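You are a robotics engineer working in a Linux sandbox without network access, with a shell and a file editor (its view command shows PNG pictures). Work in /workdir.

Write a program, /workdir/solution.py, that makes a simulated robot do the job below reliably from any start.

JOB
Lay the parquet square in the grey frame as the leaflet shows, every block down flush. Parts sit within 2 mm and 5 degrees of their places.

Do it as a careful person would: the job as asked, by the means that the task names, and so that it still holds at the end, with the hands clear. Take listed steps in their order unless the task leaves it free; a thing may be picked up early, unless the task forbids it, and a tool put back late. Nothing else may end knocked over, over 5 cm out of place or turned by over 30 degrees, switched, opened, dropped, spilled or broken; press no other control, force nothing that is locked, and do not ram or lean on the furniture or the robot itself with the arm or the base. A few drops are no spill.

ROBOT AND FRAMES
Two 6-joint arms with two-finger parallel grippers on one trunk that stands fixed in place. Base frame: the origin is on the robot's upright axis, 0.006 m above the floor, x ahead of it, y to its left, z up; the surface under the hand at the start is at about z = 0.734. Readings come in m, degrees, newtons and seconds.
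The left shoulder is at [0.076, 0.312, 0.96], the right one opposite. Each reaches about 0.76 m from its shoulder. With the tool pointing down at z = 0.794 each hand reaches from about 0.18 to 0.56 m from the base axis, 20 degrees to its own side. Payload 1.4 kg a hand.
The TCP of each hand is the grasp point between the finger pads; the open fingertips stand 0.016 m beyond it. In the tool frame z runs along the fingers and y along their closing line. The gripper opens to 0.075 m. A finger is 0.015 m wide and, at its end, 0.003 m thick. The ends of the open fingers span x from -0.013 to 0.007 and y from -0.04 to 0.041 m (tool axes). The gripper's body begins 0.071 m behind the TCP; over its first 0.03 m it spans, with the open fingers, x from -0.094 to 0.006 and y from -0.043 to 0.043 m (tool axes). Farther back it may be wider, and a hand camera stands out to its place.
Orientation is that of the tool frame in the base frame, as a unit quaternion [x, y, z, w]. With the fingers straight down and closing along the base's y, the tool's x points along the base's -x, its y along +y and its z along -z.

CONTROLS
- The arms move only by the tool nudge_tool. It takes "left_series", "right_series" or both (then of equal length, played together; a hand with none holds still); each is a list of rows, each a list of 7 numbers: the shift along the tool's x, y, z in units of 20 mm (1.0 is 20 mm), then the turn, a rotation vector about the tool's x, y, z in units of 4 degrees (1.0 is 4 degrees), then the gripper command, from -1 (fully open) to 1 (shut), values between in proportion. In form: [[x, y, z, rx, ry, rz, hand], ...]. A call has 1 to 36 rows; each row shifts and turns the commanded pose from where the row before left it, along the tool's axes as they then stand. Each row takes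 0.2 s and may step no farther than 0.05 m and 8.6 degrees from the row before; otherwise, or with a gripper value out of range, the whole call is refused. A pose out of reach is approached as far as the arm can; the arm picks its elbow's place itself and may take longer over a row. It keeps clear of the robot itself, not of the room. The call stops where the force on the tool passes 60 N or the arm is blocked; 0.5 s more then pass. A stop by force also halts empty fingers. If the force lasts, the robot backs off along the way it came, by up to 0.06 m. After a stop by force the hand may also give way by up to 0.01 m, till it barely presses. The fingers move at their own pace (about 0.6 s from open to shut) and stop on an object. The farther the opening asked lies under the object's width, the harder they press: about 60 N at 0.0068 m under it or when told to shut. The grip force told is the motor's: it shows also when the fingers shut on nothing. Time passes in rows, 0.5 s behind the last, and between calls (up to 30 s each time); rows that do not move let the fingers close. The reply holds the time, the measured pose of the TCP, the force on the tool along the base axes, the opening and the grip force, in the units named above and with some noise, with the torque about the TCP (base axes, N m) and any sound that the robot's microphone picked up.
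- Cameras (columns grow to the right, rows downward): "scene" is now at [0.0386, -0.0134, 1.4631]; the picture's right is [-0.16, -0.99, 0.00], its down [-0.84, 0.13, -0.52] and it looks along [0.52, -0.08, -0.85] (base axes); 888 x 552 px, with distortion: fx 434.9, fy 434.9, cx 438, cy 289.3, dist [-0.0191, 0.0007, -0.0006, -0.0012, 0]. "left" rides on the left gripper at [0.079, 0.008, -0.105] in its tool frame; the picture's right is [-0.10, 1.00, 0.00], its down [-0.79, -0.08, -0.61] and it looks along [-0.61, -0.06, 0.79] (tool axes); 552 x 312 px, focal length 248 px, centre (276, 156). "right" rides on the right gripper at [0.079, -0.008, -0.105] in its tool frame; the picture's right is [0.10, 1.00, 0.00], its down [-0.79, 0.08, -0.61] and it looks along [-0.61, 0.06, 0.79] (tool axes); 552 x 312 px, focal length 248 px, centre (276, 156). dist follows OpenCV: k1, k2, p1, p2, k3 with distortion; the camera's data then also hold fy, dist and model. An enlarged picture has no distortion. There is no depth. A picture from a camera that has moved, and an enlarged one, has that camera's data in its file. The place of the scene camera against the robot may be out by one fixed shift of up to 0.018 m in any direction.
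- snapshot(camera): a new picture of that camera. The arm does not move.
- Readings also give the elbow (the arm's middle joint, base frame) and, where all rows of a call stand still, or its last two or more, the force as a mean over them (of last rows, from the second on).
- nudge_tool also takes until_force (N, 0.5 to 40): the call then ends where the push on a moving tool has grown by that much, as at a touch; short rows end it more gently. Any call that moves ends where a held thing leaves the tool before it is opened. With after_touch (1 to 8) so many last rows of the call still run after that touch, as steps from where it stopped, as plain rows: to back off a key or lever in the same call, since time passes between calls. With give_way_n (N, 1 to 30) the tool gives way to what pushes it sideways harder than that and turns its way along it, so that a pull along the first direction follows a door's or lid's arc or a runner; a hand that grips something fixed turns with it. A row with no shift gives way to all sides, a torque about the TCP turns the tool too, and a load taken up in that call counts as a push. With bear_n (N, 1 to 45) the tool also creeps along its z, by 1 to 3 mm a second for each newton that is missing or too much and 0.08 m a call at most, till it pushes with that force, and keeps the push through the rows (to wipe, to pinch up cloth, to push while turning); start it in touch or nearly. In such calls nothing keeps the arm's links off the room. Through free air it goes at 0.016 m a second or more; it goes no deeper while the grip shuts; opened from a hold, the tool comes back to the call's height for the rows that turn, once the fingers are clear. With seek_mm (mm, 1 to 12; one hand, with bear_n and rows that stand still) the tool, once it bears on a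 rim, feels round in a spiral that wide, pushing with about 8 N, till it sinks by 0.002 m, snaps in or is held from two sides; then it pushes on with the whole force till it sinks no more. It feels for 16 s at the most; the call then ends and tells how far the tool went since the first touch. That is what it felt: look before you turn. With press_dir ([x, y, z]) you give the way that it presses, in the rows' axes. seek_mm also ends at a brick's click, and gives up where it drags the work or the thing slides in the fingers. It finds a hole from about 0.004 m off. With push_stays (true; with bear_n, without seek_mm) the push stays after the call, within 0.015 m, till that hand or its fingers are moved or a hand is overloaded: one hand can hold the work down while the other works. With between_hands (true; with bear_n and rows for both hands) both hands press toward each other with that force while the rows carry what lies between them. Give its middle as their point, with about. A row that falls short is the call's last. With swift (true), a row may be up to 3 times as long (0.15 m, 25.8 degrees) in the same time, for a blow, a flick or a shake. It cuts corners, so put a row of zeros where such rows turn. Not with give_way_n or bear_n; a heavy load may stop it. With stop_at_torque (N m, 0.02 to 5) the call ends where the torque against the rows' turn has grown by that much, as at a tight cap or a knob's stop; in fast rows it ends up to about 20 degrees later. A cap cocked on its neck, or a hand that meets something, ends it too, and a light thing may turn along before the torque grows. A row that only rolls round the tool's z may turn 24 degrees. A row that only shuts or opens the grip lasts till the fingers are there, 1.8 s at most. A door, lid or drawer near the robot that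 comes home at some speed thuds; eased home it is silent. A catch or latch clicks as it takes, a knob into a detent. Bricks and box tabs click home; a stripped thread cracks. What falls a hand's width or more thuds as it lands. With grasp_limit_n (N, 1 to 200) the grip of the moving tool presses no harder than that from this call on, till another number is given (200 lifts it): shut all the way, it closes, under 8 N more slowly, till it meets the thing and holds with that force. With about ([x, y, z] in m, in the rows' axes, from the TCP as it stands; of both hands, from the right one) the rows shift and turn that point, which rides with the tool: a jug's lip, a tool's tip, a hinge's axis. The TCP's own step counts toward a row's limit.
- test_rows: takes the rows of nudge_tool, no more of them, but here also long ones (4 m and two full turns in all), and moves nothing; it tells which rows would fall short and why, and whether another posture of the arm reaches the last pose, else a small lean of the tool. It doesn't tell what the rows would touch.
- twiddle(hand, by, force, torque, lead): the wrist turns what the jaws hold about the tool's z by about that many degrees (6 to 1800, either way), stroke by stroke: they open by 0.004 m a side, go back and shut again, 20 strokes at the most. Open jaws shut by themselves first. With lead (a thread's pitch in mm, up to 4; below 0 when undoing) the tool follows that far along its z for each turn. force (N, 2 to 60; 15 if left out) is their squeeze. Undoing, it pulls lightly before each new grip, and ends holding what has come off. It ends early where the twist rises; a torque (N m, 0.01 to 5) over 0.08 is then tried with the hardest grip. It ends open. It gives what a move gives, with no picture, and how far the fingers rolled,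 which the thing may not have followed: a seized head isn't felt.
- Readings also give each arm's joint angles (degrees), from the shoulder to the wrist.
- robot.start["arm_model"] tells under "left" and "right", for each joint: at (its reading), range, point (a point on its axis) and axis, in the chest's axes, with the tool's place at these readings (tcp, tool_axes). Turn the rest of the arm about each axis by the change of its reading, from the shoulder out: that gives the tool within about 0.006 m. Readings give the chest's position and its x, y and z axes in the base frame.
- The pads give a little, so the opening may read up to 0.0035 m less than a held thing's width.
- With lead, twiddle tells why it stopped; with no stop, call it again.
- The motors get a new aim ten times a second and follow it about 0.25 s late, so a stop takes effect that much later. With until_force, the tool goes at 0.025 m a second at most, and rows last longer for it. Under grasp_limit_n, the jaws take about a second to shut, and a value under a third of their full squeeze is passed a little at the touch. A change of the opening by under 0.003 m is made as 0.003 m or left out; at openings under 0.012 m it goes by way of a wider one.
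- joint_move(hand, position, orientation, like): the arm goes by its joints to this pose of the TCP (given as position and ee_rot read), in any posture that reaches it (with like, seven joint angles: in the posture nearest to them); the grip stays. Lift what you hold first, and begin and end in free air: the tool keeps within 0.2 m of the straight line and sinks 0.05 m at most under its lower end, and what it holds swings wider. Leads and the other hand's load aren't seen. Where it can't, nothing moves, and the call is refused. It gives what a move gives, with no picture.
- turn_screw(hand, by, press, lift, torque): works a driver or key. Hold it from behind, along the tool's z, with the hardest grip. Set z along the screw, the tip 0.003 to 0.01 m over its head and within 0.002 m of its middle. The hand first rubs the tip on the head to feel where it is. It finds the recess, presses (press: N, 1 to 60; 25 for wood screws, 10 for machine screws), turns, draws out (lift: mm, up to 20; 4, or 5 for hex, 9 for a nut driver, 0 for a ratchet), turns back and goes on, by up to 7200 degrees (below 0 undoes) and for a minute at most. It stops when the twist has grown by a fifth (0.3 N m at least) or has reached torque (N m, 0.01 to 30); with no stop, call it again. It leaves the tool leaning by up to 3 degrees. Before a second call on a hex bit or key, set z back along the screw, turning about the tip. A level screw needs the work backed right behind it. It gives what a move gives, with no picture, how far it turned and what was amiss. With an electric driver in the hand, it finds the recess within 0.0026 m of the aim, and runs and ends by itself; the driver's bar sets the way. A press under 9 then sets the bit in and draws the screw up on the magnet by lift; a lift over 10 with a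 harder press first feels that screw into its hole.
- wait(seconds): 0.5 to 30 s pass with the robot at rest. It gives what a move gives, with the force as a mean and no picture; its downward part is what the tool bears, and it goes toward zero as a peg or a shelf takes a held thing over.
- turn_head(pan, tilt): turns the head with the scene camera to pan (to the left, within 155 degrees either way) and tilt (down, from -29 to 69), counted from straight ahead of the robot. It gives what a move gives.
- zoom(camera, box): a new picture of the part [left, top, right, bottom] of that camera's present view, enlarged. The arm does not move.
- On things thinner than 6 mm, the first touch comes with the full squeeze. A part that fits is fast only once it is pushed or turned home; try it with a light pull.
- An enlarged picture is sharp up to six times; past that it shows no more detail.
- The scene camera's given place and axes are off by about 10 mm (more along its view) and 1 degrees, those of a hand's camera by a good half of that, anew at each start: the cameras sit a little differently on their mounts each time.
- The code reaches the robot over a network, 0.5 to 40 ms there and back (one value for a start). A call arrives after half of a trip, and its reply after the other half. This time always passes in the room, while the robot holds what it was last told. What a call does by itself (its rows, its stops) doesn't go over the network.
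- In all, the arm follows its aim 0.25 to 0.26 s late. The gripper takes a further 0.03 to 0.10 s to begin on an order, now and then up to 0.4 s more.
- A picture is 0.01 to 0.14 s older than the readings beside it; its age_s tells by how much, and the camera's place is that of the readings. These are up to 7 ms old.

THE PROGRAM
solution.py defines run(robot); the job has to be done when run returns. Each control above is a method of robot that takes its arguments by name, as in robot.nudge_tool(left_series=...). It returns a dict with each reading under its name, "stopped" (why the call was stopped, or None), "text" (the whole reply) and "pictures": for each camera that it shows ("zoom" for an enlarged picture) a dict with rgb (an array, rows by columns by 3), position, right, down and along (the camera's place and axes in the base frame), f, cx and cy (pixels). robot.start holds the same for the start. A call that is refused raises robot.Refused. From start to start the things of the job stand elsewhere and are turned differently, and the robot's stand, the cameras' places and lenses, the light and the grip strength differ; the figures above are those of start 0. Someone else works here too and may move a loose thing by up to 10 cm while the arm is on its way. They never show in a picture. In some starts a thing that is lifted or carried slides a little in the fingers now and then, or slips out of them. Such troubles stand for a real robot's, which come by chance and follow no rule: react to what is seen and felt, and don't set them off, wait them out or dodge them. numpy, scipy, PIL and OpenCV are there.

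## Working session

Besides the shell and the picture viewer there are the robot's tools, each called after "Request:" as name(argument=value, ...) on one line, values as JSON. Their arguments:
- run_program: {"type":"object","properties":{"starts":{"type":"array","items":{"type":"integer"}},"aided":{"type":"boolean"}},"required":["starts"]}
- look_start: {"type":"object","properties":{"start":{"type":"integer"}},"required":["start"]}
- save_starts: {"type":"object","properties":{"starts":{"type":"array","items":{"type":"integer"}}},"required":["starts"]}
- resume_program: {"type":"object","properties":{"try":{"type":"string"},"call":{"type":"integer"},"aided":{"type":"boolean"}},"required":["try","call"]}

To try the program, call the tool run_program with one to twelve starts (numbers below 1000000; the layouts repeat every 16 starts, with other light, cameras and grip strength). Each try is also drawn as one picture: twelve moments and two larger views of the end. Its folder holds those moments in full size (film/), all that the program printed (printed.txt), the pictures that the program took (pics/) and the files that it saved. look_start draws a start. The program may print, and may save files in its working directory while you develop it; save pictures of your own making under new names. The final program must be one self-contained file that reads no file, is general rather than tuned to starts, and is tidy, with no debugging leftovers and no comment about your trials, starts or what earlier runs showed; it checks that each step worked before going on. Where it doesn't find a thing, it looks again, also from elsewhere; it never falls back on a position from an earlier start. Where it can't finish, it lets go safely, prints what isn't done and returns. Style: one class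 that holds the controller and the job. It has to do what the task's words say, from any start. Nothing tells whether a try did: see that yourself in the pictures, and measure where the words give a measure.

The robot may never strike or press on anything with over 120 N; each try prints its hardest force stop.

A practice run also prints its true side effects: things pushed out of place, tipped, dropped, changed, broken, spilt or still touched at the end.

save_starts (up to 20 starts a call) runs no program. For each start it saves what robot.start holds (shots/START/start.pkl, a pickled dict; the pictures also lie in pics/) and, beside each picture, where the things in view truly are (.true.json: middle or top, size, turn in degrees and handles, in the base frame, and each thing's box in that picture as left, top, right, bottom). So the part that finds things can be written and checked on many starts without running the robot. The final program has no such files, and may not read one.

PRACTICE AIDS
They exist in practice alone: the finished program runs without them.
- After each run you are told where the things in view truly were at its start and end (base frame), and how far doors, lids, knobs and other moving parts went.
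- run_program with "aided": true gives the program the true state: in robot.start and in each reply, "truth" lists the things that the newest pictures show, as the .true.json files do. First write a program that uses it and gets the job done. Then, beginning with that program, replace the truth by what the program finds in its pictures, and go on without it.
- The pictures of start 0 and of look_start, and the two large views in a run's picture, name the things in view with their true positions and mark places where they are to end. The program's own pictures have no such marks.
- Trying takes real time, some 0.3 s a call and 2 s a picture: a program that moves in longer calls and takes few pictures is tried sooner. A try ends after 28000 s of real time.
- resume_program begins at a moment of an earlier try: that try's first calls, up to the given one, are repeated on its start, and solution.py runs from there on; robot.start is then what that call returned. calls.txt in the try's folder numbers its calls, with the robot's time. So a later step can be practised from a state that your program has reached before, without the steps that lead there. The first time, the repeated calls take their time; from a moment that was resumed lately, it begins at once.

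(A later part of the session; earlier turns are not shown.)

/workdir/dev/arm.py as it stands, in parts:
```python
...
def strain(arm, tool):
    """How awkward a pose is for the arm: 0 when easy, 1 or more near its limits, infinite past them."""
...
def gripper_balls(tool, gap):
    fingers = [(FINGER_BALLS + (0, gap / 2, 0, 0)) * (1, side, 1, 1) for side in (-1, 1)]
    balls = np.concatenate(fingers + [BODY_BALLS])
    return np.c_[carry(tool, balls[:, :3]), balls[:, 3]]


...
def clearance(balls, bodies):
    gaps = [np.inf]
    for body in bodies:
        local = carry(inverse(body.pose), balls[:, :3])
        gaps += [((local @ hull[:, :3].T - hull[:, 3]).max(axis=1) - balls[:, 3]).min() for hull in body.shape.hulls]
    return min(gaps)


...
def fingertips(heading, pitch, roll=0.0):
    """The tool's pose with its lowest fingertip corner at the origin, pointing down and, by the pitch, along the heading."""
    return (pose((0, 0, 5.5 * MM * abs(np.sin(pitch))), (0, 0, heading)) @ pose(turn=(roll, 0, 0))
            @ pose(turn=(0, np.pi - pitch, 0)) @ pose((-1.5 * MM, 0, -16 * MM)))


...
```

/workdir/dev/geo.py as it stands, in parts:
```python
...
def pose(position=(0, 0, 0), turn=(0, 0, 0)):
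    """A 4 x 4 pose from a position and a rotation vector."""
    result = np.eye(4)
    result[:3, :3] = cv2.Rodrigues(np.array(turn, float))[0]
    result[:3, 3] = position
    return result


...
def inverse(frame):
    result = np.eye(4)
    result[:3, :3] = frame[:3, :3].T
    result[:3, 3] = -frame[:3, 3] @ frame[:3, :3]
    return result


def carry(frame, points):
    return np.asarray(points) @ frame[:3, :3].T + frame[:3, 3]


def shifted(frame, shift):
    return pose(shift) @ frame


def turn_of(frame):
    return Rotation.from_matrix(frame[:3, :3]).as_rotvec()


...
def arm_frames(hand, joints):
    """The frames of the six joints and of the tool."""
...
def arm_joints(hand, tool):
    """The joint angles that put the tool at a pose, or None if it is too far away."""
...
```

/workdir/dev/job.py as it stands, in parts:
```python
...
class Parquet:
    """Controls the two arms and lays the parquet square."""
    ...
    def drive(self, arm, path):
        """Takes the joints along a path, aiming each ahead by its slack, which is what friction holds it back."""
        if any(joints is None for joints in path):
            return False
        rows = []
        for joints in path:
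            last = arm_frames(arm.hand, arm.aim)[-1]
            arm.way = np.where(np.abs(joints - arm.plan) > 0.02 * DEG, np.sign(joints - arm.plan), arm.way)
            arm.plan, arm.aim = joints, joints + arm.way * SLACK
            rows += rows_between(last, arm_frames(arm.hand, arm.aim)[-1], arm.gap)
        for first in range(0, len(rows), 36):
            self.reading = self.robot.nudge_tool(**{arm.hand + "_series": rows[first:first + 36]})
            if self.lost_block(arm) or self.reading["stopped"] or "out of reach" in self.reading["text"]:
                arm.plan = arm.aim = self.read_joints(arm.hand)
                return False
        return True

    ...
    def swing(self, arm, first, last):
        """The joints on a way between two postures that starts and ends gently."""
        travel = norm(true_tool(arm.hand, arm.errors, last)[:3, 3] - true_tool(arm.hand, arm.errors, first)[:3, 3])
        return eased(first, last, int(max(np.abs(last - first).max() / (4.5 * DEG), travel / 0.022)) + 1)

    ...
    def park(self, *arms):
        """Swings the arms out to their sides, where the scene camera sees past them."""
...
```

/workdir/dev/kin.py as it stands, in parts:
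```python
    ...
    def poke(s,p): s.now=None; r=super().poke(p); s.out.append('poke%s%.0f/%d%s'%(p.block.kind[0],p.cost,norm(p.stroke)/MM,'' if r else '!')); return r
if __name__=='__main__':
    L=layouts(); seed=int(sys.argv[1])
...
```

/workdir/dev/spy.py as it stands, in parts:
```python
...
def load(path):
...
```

Request:
run_program(starts=[7,10,13,14,4,5], aided=true)

```text
start 7: the program ran to its end; ended at 1240 s after 498 calls; force stops 0; side effects: none; picture: runs/021_start7/film.png
truly, at the start (base frame, m): oak border middle [0.513, -0.228, 0.758], turned 22.0 degrees; oak border middle [0.55, -0.32, 0.758], turned 10.0 degrees; oak border middle [0.568, -0.384, 0.758], turned 14.0 degrees; oak border middle [0.591, -0.45, 0.758], turned -173.0 degrees; walnut strip middle [0.451, 0.182, 0.758], turned 119.0 degrees; walnut strip middle [0.582, 0.318, 0.758], turned 33.0 degrees; walnut strip middle [0.325, 0.411, 0.758], turned -171.0 degrees; walnut strip middle [0.338, 0.293, 0.758], turned -159.0 degrees; maple block middle [0.258, 0.174, 0.758], turned -174.0 degrees; maple block middle [0.31, -0.095, 0.758], turned 29.0 degrees; maple block middle [0.292, 0.051, 0.758], turned -77.0 degrees; maple block middle [0.462, 0.454, 0.758], turned -114.0 degrees; cherry square middle [0.372, 0.174, 0.758], turned 161.0 degrees; blue tray middle [0.302, 0.649, 0.761], turned -82.0 degrees
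truly, at the end (base frame, m): oak border middle [0.395, -0.068, 0.77], turned -78.0 degrees; oak border middle [0.51, -0.141, 0.77], turned 12.0 degrees; oak border middle [0.582, -0.027, 0.77], turned 102.0 degrees; oak border middle [0.469, 0.045, 0.77], turned -168.0 degrees; walnut strip middle [0.553, -0.024, 0.77], turned 102.0 degrees; walnut strip middle [0.425, -0.07, 0.77], turned -78.0 degrees; walnut strip middle [0.466, 0.016, 0.77], turned -168.0 degrees; walnut strip middle [0.513, -0.111, 0.77], turned 12.0 degrees; maple block middle [0.48, -0.09, 0.77], turned 12.0 degrees; maple block middle [0.531, -0.057, 0.77], turned -78.0 degrees; maple block middle [0.446, -0.037, 0.77], turned 102.0 degrees; maple block middle [0.5, -0.005, 0.77], turned -168.0 degrees; cherry square middle [0.49, -0.047, 0.77], turned 101.0 degrees; stripped gear middle [0.16, 0.69, 0.753], turned -48.0 degrees; blue tray middle [0.302, 0.649, 0.761], turned -82.0 degrees
The parquet square is laid.

start 10: the program ran to its end; ended at 1153 s after 538 calls; force stops 0; side effects: none; picture: runs/021_start10/film.png
truly, at the start (base frame, m): oak border middle [0.444, -0.128, 0.751], turned -152.0 degrees; oak border middle [0.481, -0.214, 0.751], turned 8.0 degrees; oak border middle [0.479, -0.311, 0.751], turned -154.0 degrees; oak border middle [0.545, -0.374, 0.751], turned -166.0 degrees; walnut strip middle [0.47, 0.242, 0.751], turned -174.0 degrees; walnut strip middle [0.528, 0.4, 0.751], turned -8.0 degrees; walnut strip middle [0.464, 0.476, 0.751], turned 4.0 degrees; walnut strip middle [0.407, 0.513, 0.751], turned 14.0 degrees; maple block middle [0.327, 0.564, 0.751], turned -103.0 degrees; maple block middle [0.214, 0.244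, 0.751], turned 149.0 degrees; maple block middle [0.262, 0.355, 0.751], turned -172.0 degrees; maple block middle [0.222, 0.464, 0.751], turned -83.0 degrees; cherry square middle [0.328, 0.209, 0.751], turned -140.0 degrees; leaflet middle [0.7, 0.136, 0.874], turned -77.0 degrees
truly, at the end (base frame, m): oak border middle [0.344, 0.036, 0.763], turned -75.0 degrees; oak border middle [0.462, -0.031, 0.763], turned 15.0 degrees; oak border middle [0.529, 0.085, 0.763], turned 105.0 degrees; oak border middle [0.412, 0.153, 0.763], turned -165.0 degrees; walnut strip middle [0.464, -0.001, 0.763], turned -165.0 degrees; walnut strip middle [0.499, 0.087, 0.763], turned -75.0 degrees; walnut strip middle [0.374, 0.034, 0.763], turned -75.0 degrees; walnut strip middle [0.409, 0.123, 0.763], turned 15.0 degrees; maple block middle [0.479, 0.052, 0.763], turned 105.0 degrees; maple block middle [0.214, 0.244, 0.751], turned 149.0 degrees; maple block middle [0.262, 0.355, 0.751], turned -172.0 degrees; maple block middle [0.222, 0.464, 0.751], turned -83.0 degrees; cherry square middle [0.328, 0.209, 0.751], turned -140.0 degrees; blue tray middle [0.216, 0.747, 0.754], turned -79.0 degrees
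Not done; still to be laid: 3 maple, 1 cherry.

start 13: the program ran to its end; ended at 949 s after 393 calls; force stops 0; side effects: none; picture: runs/021_start13/film.png
truly, at the start (base frame, m): oak border middle [0.446, -0.179, 0.742], turned 3.0 degrees; oak border middle [0.456, -0.246, 0.742], turned -2.0 degrees; oak border middle [0.446, -0.318, 0.742], turned -10.0 degrees; oak border middle [0.457, -0.4, 0.742], turned -4.0 degrees; walnut strip middle [0.444, 0.246, 0.742], turned 43.0 degrees; walnut strip middle [0.601, 0.203, 0.742], turned -69.0 degrees; walnut strip middle [0.571, 0.325, 0.742], turned 173.0 degrees; walnut strip middle [0.527, 0.512, 0.742], turned -61.0 degrees; maple block middle [0.287, 0.189, 0.742], turned 62.0 degrees; maple block middle [0.421, 0.573, 0.742], turned 81.0 degrees; maple block middle [0.338, 0.348, 0.742], turned 56.0 degrees; maple block middle [0.354, 0.514, 0.742], turned -82.0 degrees; cherry square middle [0.609, 0.456, 0.742], turned 18.0 degrees
truly, at the end (base frame, m): oak border middle [0.369, 0.019, 0.754], turned -92.0 degrees; oak border middle [0.462, -0.079, 0.754], turned -2.0 degrees; oak border middle [0.469, 0.112, 0.754], turned 178.0 degrees; oak border middle [0.56, 0.014, 0.754], turned 88.0 degrees; walnut strip middle [0.457, 0.084, 0.754], turned -2.0 degrees; walnut strip middle [0.532, 0.024, 0.754], turned -92.0 degrees; walnut strip middle [0.473, -0.051, 0.754], turned 178.0 degrees; walnut strip middle [0.397, 0.009, 0.754], turned 88.0 degrees; maple block middle [0.503, -0.005, 0.754], turned 88.0 degrees; maple block middle [0.486, 0.053, 0.754], turned -2.0 degrees; maple block middle [0.426, 0.036, 0.754], turned -92.0 degrees; maple block middle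 [0.446, -0.022, 0.754], turned 178.0 degrees; cherry square middle [0.465, 0.015, 0.754], turned -2.0 degrees
The parquet square is laid.

start 14: the program ran to its end; ended at 1174 s after 441 calls; force stops 0; side effects: none; picture: runs/021_start14/film.png
truly, at the start (base frame, m): oak border middle [0.488, -0.199, 0.758], turned 9.0 degrees; oak border middle [0.409, -0.3, 0.758], turned 4.0 degrees; oak border middle [0.451, -0.373, 0.758], turned 14.0 degrees; oak border middle [0.602, -0.41, 0.758], turned 7.0 degrees; walnut strip middle [0.424, 0.241, 0.758], turned 13.0 degrees; walnut strip middle [0.237, 0.261, 0.758], turned 176.0 degrees; walnut strip middle [0.453, 0.175, 0.758], turned -16.0 degrees; walnut strip middle [0.395, 0.362, 0.758], turned 147.0 degrees; maple block middle [0.217, 0.08, 0.758], turned -19.0 degrees; maple block middle [0.324, 0.505, 0.758], turned 122.0 degrees; maple block middle [0.295, 0.133, 0.758], turned -76.0 degrees; maple block middle [0.257, 0.34, 0.758], turned -179.0 degrees; cherry square middle [0.256, -0.057, 0.758], turned -56.0 degrees
truly, at the end (base frame, m): oak border middle [0.527, -0.009, 0.77], turned 102.0 degrees; oak border middle [0.34, -0.046, 0.77], turned -78.0 degrees; oak border middle [0.452, -0.121, 0.77], turned 12.0 degrees; oak border middle [0.415, 0.066, 0.77], turned -168.0 degrees; walnut strip middle [0.497, -0.004, 0.77], turned -78.0 degrees; walnut strip middle [0.457, -0.092, 0.77], turned 12.0 degrees; walnut strip middle [0.411, 0.036, 0.77], turned 12.0 degrees; walnut strip middle [0.369, -0.05, 0.77], turned 102.0 degrees; maple block middle [0.476, -0.039, 0.77], turned -78.0 degrees; maple block middle [0.445, 0.015, 0.77], turned 12.0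 degrees; maple block middle [0.392, -0.016, 0.77], turned -78.0 degrees; maple block middle [0.424, -0.07, 0.77], turned 11.0 degrees; cherry square middle [0.433, -0.026, 0.77], turned -168.0 degrees; blue tray middle [0.254, 0.67, 0.761], turned -82.0 degrees
The parquet square is laid.

start 4: the program ran to its end; ended at 632 s after 295 calls; force stops 0; side effects: none; picture: runs/021_start4/film.png
truly, at the start (base frame, m): oak border middle [0.507, -0.274, 0.745], turned -11.0 degrees; oak border middle [0.524, -0.362, 0.745], turned 2.0 degrees; oak border middle [0.477, -0.422, 0.745], turned 0.0 degrees; oak border middle [0.418, -0.518, 0.745], turned -1.0 degrees; walnut strip middle [0.465, 0.08, 0.745], turned -9.0 degrees; walnut strip middle [0.639, 0.229, 0.745], turned -175.0 degrees; walnut strip middle [0.672, 0.273, 0.745], turned 178.0 degrees; walnut strip middle [0.49, 0.309, 0.745], turned 16.0 degrees; maple block middle [0.318, -0.132, 0.745], turned -117.0 degrees; maple block middle [0.338, 0.208, 0.745], turned 35.0 degrees; maple block middle [0.542, 0.427, 0.745], turned 160.0 degrees; maple block middle [0.371, 0.418, 0.745], turned 140.0 degrees; cherry square middle [0.51, 0.158, 0.745], turned 54.0 degrees; blue tray middle [0.455, 0.636, 0.748], turned -93.0 degrees; stripped gear middle [0.324, 0.704, 0.739], turned -59.0 degrees
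truly, at the end (base frame, m): oak border middle [0.5, 0.012, 0.757], turned -179.0 degrees; oak border middle [0.596, -0.083, 0.757], turned 91.0 degrees; oak border middle [0.503, -0.179, 0.757], turned 1.0 degrees; oak border middle [0.405, -0.085, 0.757], turned -89.0 degrees; walnut strip middle [0.568, -0.072, 0.757], turned 91.0 degrees; walnut strip middle [0.491, -0.018, 0.757], turned -179.0 degrees; walnut strip middle [0.512, -0.151, 0.757], turned 1.0 degrees; walnut strip middle [0.49, 0.309, 0.745], turned 16.0 degrees; maple block middle [0.318, -0.132, 0.745], turned -117.0 degrees; maple block middle [0.338, 0.208, 0.745], turned 35.0 degrees; maple block middle [0.542, 0.427, 0.745], turned 160.0 degrees; maple block middle [0.371, 0.418, 0.745], turned 140.0 degrees; cherry square middle [0.51, 0.158, 0.745], turned 54.0 degrees; stripped gear middle [0.324, 0.704, 0.739], turned -59.0 degrees
Not done; still to be laid: 1 walnut, 4 maple, 1 cherry.

start 5: the program ran to its end; ended at 1129 s after 440 calls; force stops 0; side effects: none; picture: runs/021_start5/film.png
truly, at the start (base frame, m): oak border middle [0.383, -0.318, 0.751], turned 9.0 degrees; oak border middle [0.453, -0.417, 0.751], turned -3.0 degrees; oak border middle [0.433, -0.475, 0.751], turned -6.0 degrees; oak border middle [0.428, -0.54, 0.751], turned -6.0 degrees; walnut strip middle [0.582, 0.064, 0.751], turned -58.0 degrees; walnut strip middle [0.592, 0.166, 0.751], turned 3.0 degrees; walnut strip middle [0.594, 0.243, 0.751], turned -1.0 degrees; walnut strip middle [0.555, 0.334, 0.751], turned -172.0 degrees; maple block middle [0.319, 0.04, 0.751], turned -105.0 degrees; maple block middle [0.406, 0.274, 0.751], turned -21.0 degrees;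 maple block middle [0.355, 0.421, 0.751], turned 135.0 degrees; maple block middle [0.333, 0.132, 0.751], turned -158.0 degrees; cherry square middle [0.481, 0.032, 0.751], turned -132.0 degrees; stripped gear middle [0.363, 0.663, 0.746], turned -64.0 degrees; blue tray middle [0.488, 0.584, 0.754], turned -98.0 degrees; leaflet middle [0.748, -0.211, 0.874], turned -93.0 degrees
truly, at the end (base frame, m): oak border middle [0.377, -0.13, 0.763], turned -94.0 degrees; oak border middle [0.466, -0.232, 0.763], turned -4.0 degrees; oak border middle [0.479, -0.042, 0.763], turned 176.0 degrees; oak border middle [0.567, -0.144, 0.763], turned 86.0 degrees; walnut strip middle [0.54, -0.132, 0.763], turned 86.0 degrees; walnut strip middle [0.404, -0.141, 0.763], turned -94.0 degrees; walnut strip middle [0.468, -0.069, 0.763], turned -4.0 degrees; walnut strip middle [0.477, -0.205, 0.763], turned -4.0 degrees; maple block middle [0.449, -0.175, 0.763], turned 176.0 degrees; maple block middle [0.434, -0.114, 0.763], turned -94.0 degrees; maple block middle [0.495, -0.1, 0.763], turned 176.0 degrees; maple block middle [0.509, -0.158, 0.763], turned -94.0 degrees; cherry square middle [0.471, -0.136, 0.763], turned 176.0 degrees; stripped gear middle [0.363, 0.663, 0.746], turned -64.0 degrees
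The parquet square is laid.
```

```bash
cd /workdir; python3 dev/brief.py runs/021_start4 | tail -22 | cut -c1-300; python3 dev/brief.py runs/021_start10 | tail -32 | cut -c1-420
```

```text
192 lay r c3 (4.3 -2.9 25.4) (1. -0.7 23.1) (-0.3 1.3 12.9) | => w[-0.5 0.8 -0. -0.2]
208 pick l walnut@144,311 c0 [-22,0,23,0] 
213 lay l c1 (1. 1.9 24.5) (-1. -0.5 23.6) (0.8 -0.3 13.4) | => w[0.6 -0.4 -0. 0.]
228 relay  
228 ->  
228 relay  | => 
245 pick r walnut@-211,84 c0 [2,180,12,0] 
250 lay r c0 (-2.1 -0.6 29.) (0.2 0.4 23.5) (-0.1 0.9 9.4) | => w0.82/0.81[0. -1.4 -0. -1.4]
265 poke r walnut@10,-65 c2 [ 0. -0. -0.]  => w0.84/0.84[-0.6 0.9 0. 0.] w[-0.8 0.8 -0. -0.1]
273 relay  
273 ->   => o[0.4 0.3 0. -0.] o[-0.6 0.6 0.1 -0.] w[-0.8 0.8 -0. -0.1] o[0. 0.8 0.1 -0.] NO:walnut0.36/0.39 o[0.9 0.4 0. 0.] w[-0.5 0.9 0. 0.1] w[0.7 -0.4 -0. 0.] trace walnut<366.8 -235.9 7.2 y86.5 t0.0> add_block walnut <333.5 -216.5 36.9 y73.6 t13.7>
281 sweep  
281 relay  
281 ->   => o[0.4 0.3 0.1 -0.] o[-0.6 0.6 0.1 -0.] w[-0.9 0.8 -0. -0.1] o[0. 0.8 0.1 -0.] o[0.9 0.4 0. 0.] w[-0.6 1. 0. 0.] w[0.7 -0.4 -0. 0.] w0.79/0.79[0.1 -0.2 0. 0.]
288 sweep  
288 relay  
288 ->   => o[0.4 0.3 0.1 -0.] o[-0.6 0.6 0.1 -0.] w[-0.9 0.8 -0. -0.1] o[0. 0.8 0.1 -0.] o[0.9 0.4 0. 0.] w[-0.6 0.9 -0. 0.] w[0.7 -0.4 -0. 0.] w0.79/0.79[0. 0. 0. 0.]
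295 sweep  
295 relay  
295 ->  
real 448 s, robot 405 s 
final o(0.4 0.3) o(-0.6 0.6) o(0.0 0.8) o(0.9 0.4) w(-0.9 0.8) w(-0.6 0.9) w(0.7 -0.4) 
520 ->  
520 pick l maple@-92,329 c0 [-23,180,0,0] -> travel False
521 ->  
521 pick l maple@-92,329 c0 [23,0,0,0] -> travel False
522 ->  
522 pick l maple@-92,329 c1 [23,0,0,0] -> travel False
523 ->  
523 relay  -> travel False -> pick False
524 relay  -> travel False -> pick False
525 pick l maple@-103,444 c0 [-1,180,0,0] -> travel False
526 ->  
526 relay  -> travel False -> pick False
527 pick l maple@-103,444 c1 [-20,0,0,0] -> travel False
528 ->  
528 pick l maple@-92,329 c2 [23,0,0,0] -> travel False
529 ->  
529 relay  -> travel False -> pick False
530 pick l maple@-103,444 c1 [20,180,0,0] -> travel False
531 ->  
531 pick l maple@-103,444 c1 [-20,180,12,0] -> travel False
532 ->  
532 pick l maple@-103,444 c3 [-24,0,12,0] -> travel False
533 ->  
533 pick l maple@-92,329 c0 [-5,180,-12,0] -> travel False
534 ->  
534 pick l maple@-103,444 c0 [20,180,0,0] -> travel False
535 ->  
535 relay  -> travel False -> pick False
536 pick l maple@-103,444 c1 [-5,0,23,0] -> travel False
537 ->  
real 830 s, robot 718 s 
final m(0.7 1.4) o(0.3 0.4) o(0.3 0.7) o(-0.6 0.7) o(-0.7 0.3) w(-0.6 0.6) w(0.3 0.6) w(-0.9 0.9) w(0.9 1.0) 
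```

```bash
cd /workdir && head -24 runs/021_start4/trace.txt | cut -c1-140; n=$(grep -n "FAILED" runs/021_start10/trace.txt | head -1 | cut -d: -f1); grep -c FAILED runs/021_start10/trace.txt; grep -n "FAILED\|TEXT" runs/021_start10/trace.txt | head -8 | cut -c1-220; tail -12 runs/021_start10/trace.txt | cut -c1-200
```

```text
   1 drive 15 miss [-0.6 -1.8  0.7 -0.  -0.   0.1] F [ 0.  1. -1.] gap 75.0 
   2 drive 26 miss [-1.4  1.3  1.6 -0.1  0.6 -0.1] F [-0. -1.  0.] gap 75.0 
   2 find_workplace
   8 survey
  15   add_block maple <-158.1 293.7 7.2 y34.1 t0.0>
  15   add_block oak <-90.1 -432.5 7.6 y177.7 t0.1>
  15   add_block maple <49.3 509.6 7.2 y158.7 t0.0>
  15   add_block cherry <13.5 241.8 7.1 y52.8 t0.0>
  15   add_block oak <-29.4 -337.5 7.5 y179.2 t0.1>
  15   add_block walnut <-32.7 164.5 7.2 y170.6 t0.0>
  15   add_block oak <18.9 -279.2 6.9 y-179.2 t0.0>
  15   add_block walnut <366.8 -235.9 7.2 y86.5 t0.0>
  15   add_block oak <3.6 -190.6 7.0 y168.1 t0.1>
  15   add_block walnut <176.9 354.1 7.0 y-3.1 t0.0>
  15   add_block maple <-121.9 503.6 7.2 y138.8 t0.0>
  15   add_block maple <-183.5 -45.7 7.1 y62.6 t0.0>
  15   add_block walnut <143.6 310.6 7.2 y4.5 t0.0>
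  15 calibrate left
  15   travel left <-188.1 114.9 184.2 y177.8 t0.0>
  17     drive 42 miss [ 0.3  1.3 -1.   0.3 -0.   0.2] F [0. 0. 1.] gap 75.0 
  18   drive 2 miss [-0.1  0.   0.1 -0.   0.1  0. ] F [0. 0. 0.] gap 75.0 
  20   drive 2 miss [-0.2  0.3 -1.1 -0.   0.5  0.1] F [0. 0. 1.] gap 49.0 
  22   drive 2 miss [-0.5  0.1 -1.1 -0.   0.3 -0.1] F [-0.  0.  0.] gap 23.0 
  23   fingers 1.00 [-7.68  1.37 -2.03  0.03 -0.61  0.07]
70
558: 468     TEXT stops so far: 1
559: 468     TEXT stopped in row 26 (left hand): the arm was blocked (arm near the robot's body); the commanded pose is now the measured one
560: 468     drive 30 miss [ 1.1 -2.2 18.7 -0.7  0.4 -0.1] F [ 1.  0. -1.] gap 75.0 FAILED
565: 469     drive 14 miss [  4.1 -23.5  18.6  -0.7   0.4  -0.1] F [ 1. -0. -1.] gap 75.0 FAILED
570: 470     drive 27 miss [-59.2  83.2  18.8  -0.2   0.8  89.6] F [-0.  1.  0.] gap 75.0 FAILED
575: 471     drive 14 miss [ 1.7 -5.1 18.2 11.2  1.8 -0.1] F [-1.  0. -1.] gap 75.0 FAILED
580: 472     drive 13 miss [ 1.3 -1.9 18.6 -0.7  0.4 -0.1] F [-0.  0.  0.] gap 75.0 FAILED
585: 473     drive 14 miss [ 1.7 -5.1 18.2 11.2  1.8 -0.1] F [ 1.  0. -1.] gap 75.0 FAILED
 536     -> travel False
 536   -> pick False
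 536 pick {arm=left block=maple<-102.8 444.3 7.1 y-97.6 t0.0> pose=<-102.8 444.3 7.1 y82.4 t0.0> grasp=g[-5,0,23,0] cost=0.8305 gap=0.0517}
 536   travel left <-103.4 439.5 37.6 y-97.6 t23.0>
 537     drive 17 miss [  3.2 -17.2  17.2 -23.5  -2.5   0. ] F [-1.  0. -0.] gap 75.0 FAILED
 537   -> travel False
 537 -> pick False
 538 drive 21 miss [ 0.3 -0.5 -3.1 -0.7 -0.2  0.1] F [ 0. -1. -1.] gap 75.0 
 538 real 830 s, robot 718 s
 538 final m(0.7 1.4) o(0.3 0.4) o(0.3 0.7) o(-0.6 0.7) o(-0.7 0.3) w(-0.6 0.6) w(0.3 0.6) w(-0.9 0.9) w(0.9 1.0)
 538 left offsets [-0.1   0.42  0.09 -2.31  1.65 -3.67] backlash [-0.14 -0.01 -0.01 -0.04 -0.04 -0.02] base [-16.83   1.37   0.83   0.14  -0.31   0.26]
 538 right offsets [-0.01  0.43  0.66  0.75 -0.21 -1.14] backlash [-0.14 -0.02  0.04  0.01  0.01 -0.08] base [-2.62 -6.78  2.95 -0.18 -1.07 -0.17]
```

View /workdir/runs/021_start4/film.png

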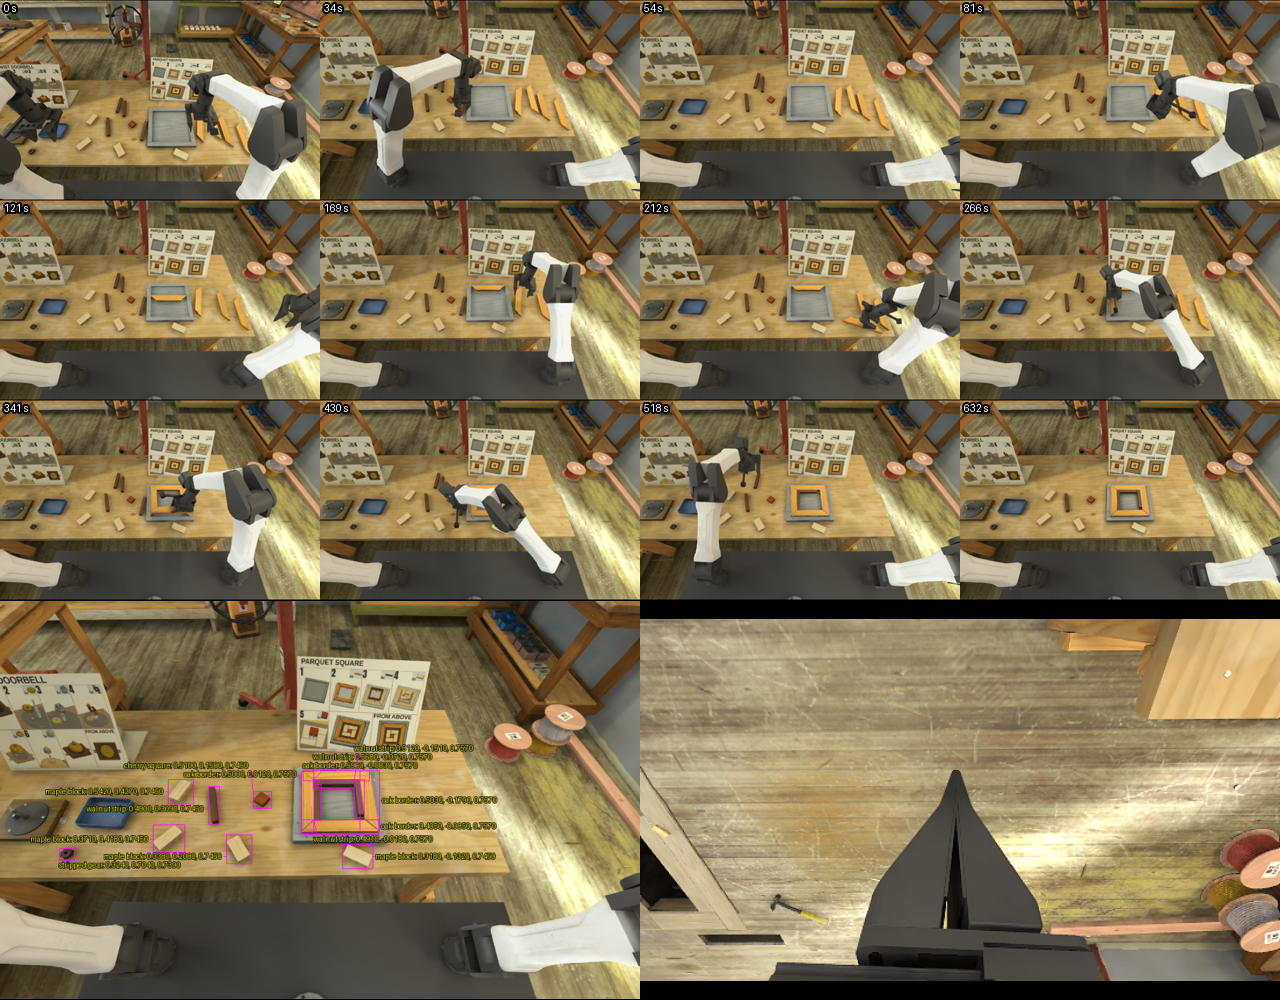

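```bash
cd /workdir && sed -n 550,562p runs/021_start10/trace.txt | cut -c1-200; grep -l "near the robot" runs/*/trace.txt; python3 dev/brief.py runs/018_start10 | grep -i "maple" | cut -c1-100; python3 - <<'E'
import pickle,numpy as np,sys
sys.path.insert(0,'dev')
from job import *
D=pickle.load(open('runs/021_start10/log.pkl','rb'))
n=0
for i,(name,k,r) in enumerate(D['log']):
    if r.get('stopped') and n<16:
        n+=1; h=list(k)[0].split('_')[0]; print(i+1,len(k[h+'_series']),r['stopped'][11:75],r[h+'_position'],r[h+'_joint angles'])
print(D['log'][467][2]['text'][:1500])
E
```

```text
 463   drive 13 miss [ 0.  -0.4  0.2  0.  -0.1 -0.2] F [ 1. -1.  1.] gap 0.0 
 464   drive 8 miss [-1.   0.1 -3.5  0.2  0.2 -0.5] F [ 1.  0. -0.] gap 0.0 
 464 survey
 466   drive 43 miss [ 2.5  1.6 -3.  -0.  -0.  -0.4] F [-1.  2.  1.] gap 0.0 
 467   recheck maple True 1.00 n49 moved [ 0.3  1.1  0.   0.  -0.   0.4] slot[ 0.7  1.4  0.   0.  -0.  -0. ]
 467 pick {arm=left block=maple<-102.8 444.3 7.1 y82.4 t0.0> pose=<-102.8 444.3 7.1 y-97.6 t0.0> grasp=g[20,180,0,0] cost=0.05014 gap=0.0517}
 467   travel left <-105.5 424.2 36.1 y-97.6 t0.0>
 468     STOPPED stopped in row 26 (left hand): the arm was blocked (arm near the robot's body); the commanded pose is now the measured one
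 468     TEXT stops so far: 1
 468     TEXT stopped in row 26 (left hand): the arm was blocked (arm near the robot's body); the commanded pose is now the measured one
 468     drive 30 miss [ 1.1 -2.2 18.7 -0.7  0.4 -0.1] F [ 1.  0. -1.] gap 75.0 FAILED
 468   -> travel False
 468 -> pick False
runs/021_start10/trace.txt
241 pick l maple@25,514 c0 [-2,0,12,0] 
261 poke l maple@32,-19 c1 [0.01 0. 0. ]  => m[0.3 1.4 0. -0.1]
269 pick l maple@-103,444 c0 [-1,180,0,0] L0.17 NO:maple0.13
271 ->   => NO:maple0.02/0.10/0.11 add_block maple <-76.5 395.2 7.1 y82.2 t0.0>
280 pick l maple@-76,395 c1 [2,180,12,0] 
299 pick l maple@-92,329 c0 [23,0,0,0] 
319 poke l maple@18,37 c2 [-0. 0. -0.]  => m[-1.1 1.2 0. 0.] w[-0.1 0.7 0. 0.]
327 poke l maple@18,39 c1 [0. 0. 0.]  => m[1.4 0.9 0. -0.2]
351 pick l maple@6,283 c0 [-1,180,0,0] 
372 poke l maple@-37,20 c2 [-0. -0. -0.]  => m[-0.8 0.9 -0. -0.2]
468 30 row 26 (left hand): the arm was blocked (arm near the robot's bo [0.2214, 0.431, 0.8051] [-46.9, 10.9, 0.0, 136.9, 35.7, 91.2, 45.9]
time_s: 1043.6
left_position: [0.2214, 0.431, 0.8051]
left_ee_rot: [0.724, -0.69, -0.01, 0.03]
left_ft_force: [0.6, 0.4, -0.9]
left_moment: [-0.01, 0.02, 0.03]
left_finger_gap: 0.075
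left_finger_force: 0.1
left_joint angles: [-46.9, 10.9, 0.0, 136.9, 35.7, 91.2, 45.9]
left_elbow: [0.1081, 0.3508, 1.2189]
right_position: [0.0368, -0.5501, 0.9805]
right_ee_rot: [0.737, 0.676, -0.002, 0.004]
right_ft_force: [-0.6, 0.3, -0.2]
right_moment: [-0.01, -0.01, 0.03]
right_finger_gap: 0.05
right_finger_force: 0.1
right_joint angles: [-95.4, 4.5, 0.0, 99.7, 75.3, 89.8, -0.5]
right_elbow: [0.056, -0.3411, 1.223]
left joints allow a turn about the tool's z of: [180.0, -20.0]
chest position: [-0.0, 0.0001, 0.96]
chest axes: [[1.0, 0.0, 0.0], [0.0, 1.0, 0.0], [0.0, 0.0, 1.0]]
head pan, tilt: [8.0, 58.0]
stops so far: 1
stopped in row 26 (left hand): the arm was blocked (arm near the robot's body); the commanded pose is now the measured one
```

```bash
cd /workdir && python3 - <<'E'
import pickle,numpy as np,sys
sys.path.insert(0,'dev')
from job import *
D=pickle.load(open('runs/021_start10/log.pkl','rb'))
for i in list(range(468,480))+list(range(519,537,2)):
    name,k,r=D['log'][i]; h='left'
    if name=='nudge_tool': print(i+1,len(list(k.values())[0]),r[h+'_position'],r[h+'_joint angles'],r['text'].split('head pan')[1].split('\n',1)[1][:200].replace('\n',' | '))
E
grep "left offsets" runs/018_start10/trace.txt; grep -A3 "^ 269 pick\|^ 299 pick" runs/018_start10/trace.txt | cut -c1-180
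```

```text
469 14 [0.2217, 0.4313, 0.805] [-46.9, 10.9, 0.0, 136.9, 35.6, 91.2, 45.9] stops so far: 1
470 33 [0.2216, 0.4313, 0.805] [-46.9, 10.9, 0.0, 136.9, 35.6, 91.2, 45.9] stops so far: 1
471 14 [0.2216, 0.4313, 0.805] [-46.9, 10.9, 0.0, 136.9, 35.6, 91.2, 45.9] stops so far: 1
472 13 [0.2216, 0.4313, 0.805] [-46.9, 10.9, 0.0, 136.9, 35.6, 91.2, 45.9] stops so far: 1
473 14 [0.2216, 0.4313, 0.805] [-46.9, 10.9, 0.0, 136.9, 35.6, 91.2, 45.9] stops so far: 1
474 34 [0.2216, 0.4313, 0.805] [-46.9, 10.9, 0.0, 136.9, 35.6, 91.2, 45.9] stops so far: 1
475 17 [0.2216, 0.4313, 0.805] [-46.9, 10.9, 0.0, 136.9, 35.6, 91.2, 45.9] stops so far: 1
476 33 [0.2216, 0.4313, 0.805] [-46.9, 10.9, 0.0, 136.9, 35.6, 91.2, 45.9] stops so far: 1
477 17 [0.2216, 0.4313, 0.805] [-46.9, 10.9, 0.0, 136.9, 35.6, 91.2, 45.9] stops so far: 1
478 19 [0.2216, 0.4313, 0.805] [-46.9, 10.9, 0.0, 136.9, 35.6, 91.2, 45.9] stops so far: 1
479 33 [0.2216, 0.4313, 0.805] [-46.9, 10.9, 0.0, 136.9, 35.6, 91.2, 45.9] stops so far: 1
480 36 [0.2216, 0.4313, 0.805] [-46.9, 10.9, 0.0, 136.9, 35.6, 91.2, 45.9] stops so far: 1
520 15 [0.2216, 0.4313, 0.805] [-46.9, 10.9, 0.0, 136.9, 35.6, 91.2, 45.9] stops so far: 1
522 33 [0.2216, 0.4313, 0.805] [-46.9, 10.9, 0.0, 136.9, 35.6, 91.2, 45.9] stops so far: 1
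524 36 [0.2216, 0.4313, 0.805] [-46.9, 10.9, 0.0, 136.9, 35.6, 91.2, 45.9] stops so far: 1
526 14 [0.2216, 0.4313, 0.805] [-46.9, 10.9, 0.0, 136.9, 35.6, 91.2, 45.9] stops so far: 1
528 13 [0.2216, 0.4313, 0.805] [-46.9, 10.9, 0.0, 136.9, 35.6, 91.2, 45.9] stops so far: 1
530 36 [0.2216, 0.4313, 0.805] [-46.9, 10.9, 0.0, 136.9, 35.6, 91.2, 45.9] stops so far: 1
532 15 [0.2216, 0.4313, 0.805] [-46.9, 10.9, 0.0, 136.9, 35.6, 91.2, 45.9] stops so far: 1
534 34 [0.2216, 0.4313, 0.805] [-46.9, 10.9, 0.0, 136.9, 35.6, 91.2, 45.9] stops so far: 1
536 36 [0.2216, 0.4313, 0.805] [-46.9, 10.9, 0.0, 136.9, 35.6, 91.2, 45.9] stops so far: 1
 401 left offsets [-0.35  0.46 -0.06 -2.11  1.6  -3.7 ] backlash [-0.    0.   -0.    0.01  0.01 -0.02] base [-15.81   1.85   1.01   0.12  -0.42   0.44]
 269 pick {arm=left block=maple<-102.8 444.3 7.1 y82.3 t0.0> pose=<-102.8 444.3 7.1 y-97.7 t0.0> grasp=g[-1,180,0,0] cost=0.178 gap=0.0517}
 269   travel left <-102.6 445.8 36.1 y-97.7 t0.0>
 270     drive 29 miss [ 0.8 -0.7 -0.4 -0.4  0.3 -0.2] F [0. 0. 2.] gap 75.0 
 271   look left sup 0.17 n5 [-0.07  0.2   0.17  0.01 -0.01 -0.01]
--
 299 pick {arm=left block=maple<-91.9 329.4 7.1 y-7.3 t0.0> pose=<-91.9 329.4 7.1 y-7.3 t0.0> grasp=g[23,0,0,0] cost=0.02727 gap=0.0517}
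 299   travel left <-68.7 326.4 36.1 y172.7 t0.0>
 301     drive 37 miss [-0.3 -0.9 -1.5 -0.3 -0.1  0.3] F [1. 1. 1.] gap 74.5 
 302   look left sup 1.00 n64 [ 0.32 -0.46 -0.2   0.    0.07  0.06]
```

```bash
cd /workdir && python3 - <<'E'
import pickle,numpy as np,sys
D=pickle.load(open('runs/021_start10/log.pkl','rb'))
for i in (468,469,537):
    name,k,r=D['log'][i]
    print([l for l in r['text'].splitlines() if not l.startswith(('right_','chest','left_'))])
    print(np.round(list(k.values())[0][:5],3))
print(np.round(list(D['log'][467][1].values())[0][18:],3))
E
cat runs/021_start10/calls.txt | sed -n 467,471p | cut -c1-200
```

```text
['time_s: 1044.5', "left hand out of reach, approached as far as the arm can: row 1 (row 1: the arm would meet the robot's body; short by 0.003 m and 1.0 degrees)", "left joints allow a turn about the tool's z of: [180.0, -20.0]", 'head pan, tilt: [8.0, 58.0]', 'stops so far: 1']
[[ 0.118  0.128  0.204 -0.061  0.244  0.004 -1.   ]
 [-0.758  0.065 -0.277 -0.124 -0.233  0.008 -1.   ]
 [-0.569  0.087 -0.142  0.046 -0.057  0.007 -1.   ]
 [ 0.     0.    -0.    -0.     0.     0.    -1.   ]
 [-0.013 -0.216 -0.486 -0.073 -0.503 -0.315 -1.   ]]
['time_s: 1045.4', "left hand out of reach, approached as far as the arm can: row 1 (row 1: the arm would meet the robot's body; short by 0.006 m and 1.0 degrees)", "left joints allow a turn about the tool's z of: [180.0, -20.0]", 'head pan, tilt: [8.0, 58.0]', 'stops so far: 1']
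[[ 1.180e-01  1.280e-01  2.050e-01 -6.100e-02  2.440e-01  4.000e-03
  -1.000e+00]
 [ 6.500e-02 -2.610e-01 -1.590e-01 -1.500e-02 -2.500e-02  5.820e-01
  -1.000e+00]
 [ 4.000e-03 -1.560e-01 -1.000e-03 -1.980e-01 -2.110e-01  1.120e+00
  -1.000e+00]
 [ 1.470e-01 -4.280e-01 -5.100e-02 -2.500e-02 -6.700e-02  1.782e+00
  -1.000e+00]
 [ 7.200e-02 -2.950e-01 -3.400e-02 -1.900e-02 -4.200e-02  1.161e+00
  -1.000e+00]]
['time_s: 1153.0', "left joints allow a turn about the tool's z of: [120.0, -120.0]", 'head pan, tilt: [8.0, 58.0]', 'stops so far: 1']
[[-0.102 -0.069 -0.725  0.238 -0.05  -0.003 -1.   ]
 [ 0.024  0.031 -0.491 -0.004  0.004  0.    -1.   ]
 [ 0.024  0.031 -0.491 -0.003  0.003  0.    -1.   ]
 [ 0.023  0.031 -0.491 -0.003  0.003  0.    -1.   ]
 [ 0.023  0.03  -0.491 -0.003  0.003  0.    -1.   ]]
[[-0.007 -0.031  0.515  0.004 -0.004 -0.    -1.   ]
 [-0.008 -0.031  0.515  0.004 -0.004 -0.    -1.   ]
 [-0.226 -0.175 -0.604 -0.037 -0.493 -0.314 -1.   ]
 [ 0.     0.     0.     0.     0.     0.    -1.   ]
 [ 0.232  0.218  0.494  0.034  0.588  0.167 -1.   ]
 [-0.005 -0.025  0.078  0.179  0.097  0.149 -1.   ]
 [-0.012 -0.016  0.199  0.002 -0.002 -0.    -1.   ]
 [-0.01  -0.014  0.198  0.002 -0.002 -0.    -1.   ]
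 [-0.007 -0.011  0.198  0.002 -0.002 -0.    -1.   ]
 [-0.005 -0.009  0.197  0.002 -0.002 -0.    -1.   ]
 [-0.002 -0.006  0.196  0.002 -0.002 -0.    -1.   ]
 [ 0.    -0.004  0.195  0.002 -0.002 -0.    -1.   ]]
467 1037.0 s zoom
468 1043.6 s nudge_tool
469 1044.5 s nudge_tool
470 1045.4 s nudge_tool
471 1046.2 s nudge_tool
```

```bash
cd /workdir && cat > solution.py <<'E'
import sys,pickle,time; sys.path.insert(0,'/workdir/dev')
from job import *
def row(a,b,gap):
    s=inverse(a)@b; return np.r_[s[:3,3]/.02,turn_of(s)/(4*DEG),1-2*gap/FULL_GAP].tolist()
def run(robot):
    j=Parquet(robot); j.park(*j.arms); out=[]; rnd=np.random.default_rng(0); t=time.time()
    for arm,gap in ((j.arms[0],.075),(j.arms[0],.02),(j.arms[1],.075)):
        s=SIDE[arm.hand]; home=pose((.36,.3*s,.88))@fingertips(0,0); arm.gap=gap
        j.park(*[a for a in j.arms if a is not arm]); arm.parked=False
        j.drive(arm,j.swing(arm,arm.plan,arm_joints(arm.hand,home))); T0=arm_frames(arm.hand,arm.aim)[-1]; n=0
        while n<90:
            T=pose((.37,s*rnd.uniform(-.05,.6),rnd.uniform(.74,.84)))@fingertips(rnd.uniform(-120,120)*DEG,rnd.choice([0,0,12,-12,23,-23,33,-33])*DEG)
            if strain(arm,T)==np.inf or strain(arm,shifted(T,(-.12,0,0)))==np.inf: continue
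            P=[T0]+[shifted(T,(-.006*k,0,0)) for k in range(36)]; n+=1
            r=robot.test_rows(**{arm.hand+'_series':[row(a,b,gap) for a,b in zip(P,P[1:])]})
            out.append((arm.hand,gap,P[1:],r['text']))
    pickle.dump(out,open('guard.pkl','wb')); print(time.time()-t); print(out[0][3][:700])
E
```

```text
(no output)
```

Request:
run_program(starts=[10], aided=true)

```text
start 10: the program ran to its end; ended at 31 s after 276 calls; force stops 0; side effects: none; picture: runs/022_start10/film.png
truly, at the start (base frame, m): oak border middle [0.444, -0.128, 0.751], turned -152.0 degrees; oak border middle [0.481, -0.214, 0.751], turned 8.0 degrees; oak border middle [0.479, -0.311, 0.751], turned -154.0 degrees; oak border middle [0.545, -0.374, 0.751], turned -166.0 degrees; walnut strip middle [0.47, 0.242, 0.751], turned -174.0 degrees; walnut strip middle [0.528, 0.4, 0.751], turned -8.0 degrees; walnut strip middle [0.464, 0.476, 0.751], turned 4.0 degrees; walnut strip middle [0.407, 0.513, 0.751], turned 14.0 degrees; maple block middle [0.327, 0.564, 0.751], turned -103.0 degrees; maple block middle [0.214, 0.244, 0.751], turned 149.0 degrees; maple block middle [0.262, 0.355, 0.751], turned -172.0 degrees; maple block middle [0.222, 0.464, 0.751], turned -83.0 degrees; cherry square middle [0.328, 0.209, 0.751], turned -140.0 degrees; leaflet middle [0.7, 0.136, 0.874], turned -77.0 degrees
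truly, at the end (base frame, m): oak border middle [0.444, -0.128, 0.751], turned -152.0 degrees; oak border middle [0.481, -0.214, 0.751], turned 8.0 degrees; oak border middle [0.479, -0.311, 0.751], turned -154.0 degrees; oak border middle [0.545, -0.374, 0.751], turned -166.0 degrees; walnut strip middle [0.47, 0.242, 0.751], turned -174.0 degrees; walnut strip middle [0.528, 0.4, 0.751], turned -8.0 degrees; walnut strip middle [0.464, 0.476, 0.751], turned 4.0 degrees; walnut strip middle [0.407, 0.513, 0.751], turned 14.0 degrees; maple block middle [0.327, 0.564, 0.751], turned -103.0 degrees; maple block middle [0.214, 0.244, 0.751], turned 149.0 degrees; maple block middle [0.262, 0.355, 0.751], turned -172.0 degrees; maple block middle [0.222, 0.464, 0.751], turned -83.0 degrees; cherry square middle [0.328, 0.209, 0.751], turned -140.0 degrees; blue tray middle [0.216, 0.747, 0.754], turned -79.0 degrees
36.424566984176636
every row is in reach
```

```bash
cd /workdir && cat > tmp/g2.py <<'E'
import sys,pickle,re; sys.path.insert(0,'/workdir/dev')
from job import *
G=pickle.load(open('/workdir/runs/022_start10/guard.pkl','rb'))
if __name__=='__main__':
    print([g[3][:420] for g in G if 'body' in g[3]][:2]); print(len([g for g in G if 'body' in g[3]]),{re.sub(r'[\d.]+','N',g[3])[:110] for g in G if 'body' not in g[3]})
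E
python3 tmp/g2.py
```

```text
["left hand would fall short: row 27, 28, 29, 30, 31, 32, 33, 34, 35, 36 (row 27: the arm would meet the robot's body; short by 0.007 m and 0.0 degrees; no clear posture reaches the last pose from here)", "left hand would fall short: row 29, 30, 31, 32, 33, 34, 35, 36 (row 29: the arm would meet the robot's body; short by 0.007 m and 0.0 degrees; no clear posture reaches the last pose from here)"]
217 {'left hand would fall short: row N, N, N, N, N, N, N, N, N, N (row N: joint N at its end (N is at the shoulder)', 'every row is in reach', 'left hand would fall short: row N, N, N, N, N, N (row N: joint N at its end (N is at the shoulder); short by N', 'left hand would fall short: row N, N, N, N, N, N, N, N, N (row N: joint N at its end (N is at the shoulder); s'}
```

```bash
cd /workdir && cat >> tmp/g2.py <<'E'
    R=[]
    for hand,gap,P,text in G:
        m=re.search(r"\(row (\d+): the arm would meet the robot's body; short by ([\d.]+)",text)
        if m and int(m.group(1))>1:
            T=shifted(P[int(m.group(1))-1],(float(m.group(2)),0,0)); B=gripper_balls(T,.05); c=[clearance(b[None],[SHOULDERS]) for b in B]; k=np.argmin(c); q=arm_joints(hand,T)
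            R.append((c[k]/MM,hand[0],gap,(T[:3,3]/MM).round(),(carry(inverse(T),B[k,:3])/MM).round(),(B[k,:3]/MM).round(),(q/DEG).round(),round(strain(Record(hand=hand,errors=0*UNKNOWNS,from_map=np.eye(4),from_tool=np.eye(4)),T),1)))
    R.sort(key=lambda r:-r[0]); print(np.percentile([r[0] for r in R],[0,10,50,90,100]).round())
    for r in R[:14]+R[14::16]: print('%.0f'%r[0],*r[1:])
E
python3 tmp/g2.py | tail -n +3
```

```text
[-44. -34.  -5.  14.  32.]
32 r 0.075 [ 163. -509.  757.] [-85.  36. -80.] [ 184. -454.  864.] [ -70.   18.  142.   25.  -23. -102.] 0.1
24 r 0.075 [ 189. -164.  825.] [  7.  25. -11.] [ 178. -141.  838.] [ 38.  24. 122.  56.  -6.  15.] 0.0
24 l 0.075 [204. 227. 829.] [  7.  33. -11.] [179. 248. 842.] [  7.  18. 138.  49.  22. -39.] 0.0
22 l 0.075 [221. 405. 838.] [ -3.  42. -34.] [177. 421. 865.] [ 57.  25. 124.  58.  20. -33.] 0.0
22 l 0.075 [202. 401. 821.] [  70.  -20. -108.] [201. 371. 948.] [ 39.  24. 124.  55.   2.  -6.] 0.0
19 r 0.075 [ 176. -516.  811.] [-34.  36. -80.] [ 196. -438.  859.] [-31.  18. 142.  26.  32. -79.] 0.1
19 l 0.075 [206. 428. 842.] [ -0. -36. -80.] [196. 372. 909.] [  5.  10. 144.  42. -30.  61.] 0.1
18 l 0.02 [192. 351. 826.] [  0.  36. -80.] [195. 390. 904.] [ 21.   6. 140.  46.  -0.   0.] 0.0
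18 r 0.075 [ 221. -159.  790.] [  0.  36. -80.] [ 195. -109.  857.] [ 55.  42. 110.  59.  12. -20.] 0.0
18 r 0.075 [199. -89. 853.] [  7. -29.  11.] [ 173. -105.  846.] [ 33.  13. 129.  46. -22.  70.] 0.0
18 r 0.075 [ 166. -558.  768.] [ -44.    0. -220.] [ 204. -478.  974.] [ -53.   17.  146.   11.   11. -119.] inf
16 l 0.075 [206. 266. 847.] [  0.  36. -80.] [193. 321. 914.] [ 22.  13. 138.  54.  21. -37.] 0.0
16 l 0.075 [195.  81. 813.] [  70.   20. -108.] [187.  99. 942.] [-33.  31. 121.  47.  28. -53.] 0.0
15 l 0.075 [223. 319. 815.] [  0.  36. -80.] [192. 366. 882.] [ 39.  22. 137.  46.  22. -39.] 0.0
15 r 0.075 [ 225. -397.  800.] [  0.  36. -80.] [ 192. -375.  879.] [ -7.   0. 155.  26.  12. -87.] 0.8
11 r 0.075 [230.  -9. 768.] [ -44.    0. -170.] [226. -65. 934.] [ 55.  21. 139. -10. -16. -26.] 0.0
7 l 0.075 [212. -41. 843.] [-34. -36. -80.] [184. -14. 929.] [-59.  17. 119.  22.  26.  47.] 0.0
3 l 0.075 [208. 307. 781.] [  90.  -20. -108.] [182. 312. 921.] [-27.  31. 136.  41. -18.  30.] 0.0
1 r 0.075 [ 231. -214.  769.] [  90.   20. -130.] [ 180. -339.  854.] [ 21.   1. 160.   5. -19. -53.] 1.4
-2 r 0.075 [ 174. -188.  842.] [  0. -36. -80.] [ 170. -224.  922.] [ 34.  -9. 146.  43.   0.  41.] 0.2
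-6 l 0.075 [185.   6. 856.] [  90.  -20. -108.] [ 72. -50. 920.] [-71.  16. 115.  49. -23. -88.] 0.0
-9 l 0.02 [202. 377. 799.] [  0. -36. -80.] [168. 344. 873.] [-11.   1. 161.  23. -22.  75.] 1.5
-13 l 0.02 [195.  29. 824.] [-34. -36. -80.] [164.  46. 911.] [-59.  11. 129.  27.  20.  57.] 0.0
-16 r 0.075 [ 224. -299.  823.] [  90.   20. -108.] [ 160. -408.  887.] [ -8. -17. 156.  35. -22. -75.] 1.0
-23 l 0.02 [198. 427. 809.] [ -44.    0. -120.] [192. 428. 937.] [ 49. -11. 157.  22.  19.  56.] 1.0
-33 l 0.02 [205. 121. 850.] [-85. -36. -80.] [128.  35. 891.] [-70.  21. 120.  57. -16.  42.] 0.0
-41 l 0.02 [200. 178. 821.] [  90.  -20. -108.] [121.  79. 885.] [-49.  -7. 149.  38. -23. -91.] 0.4
```

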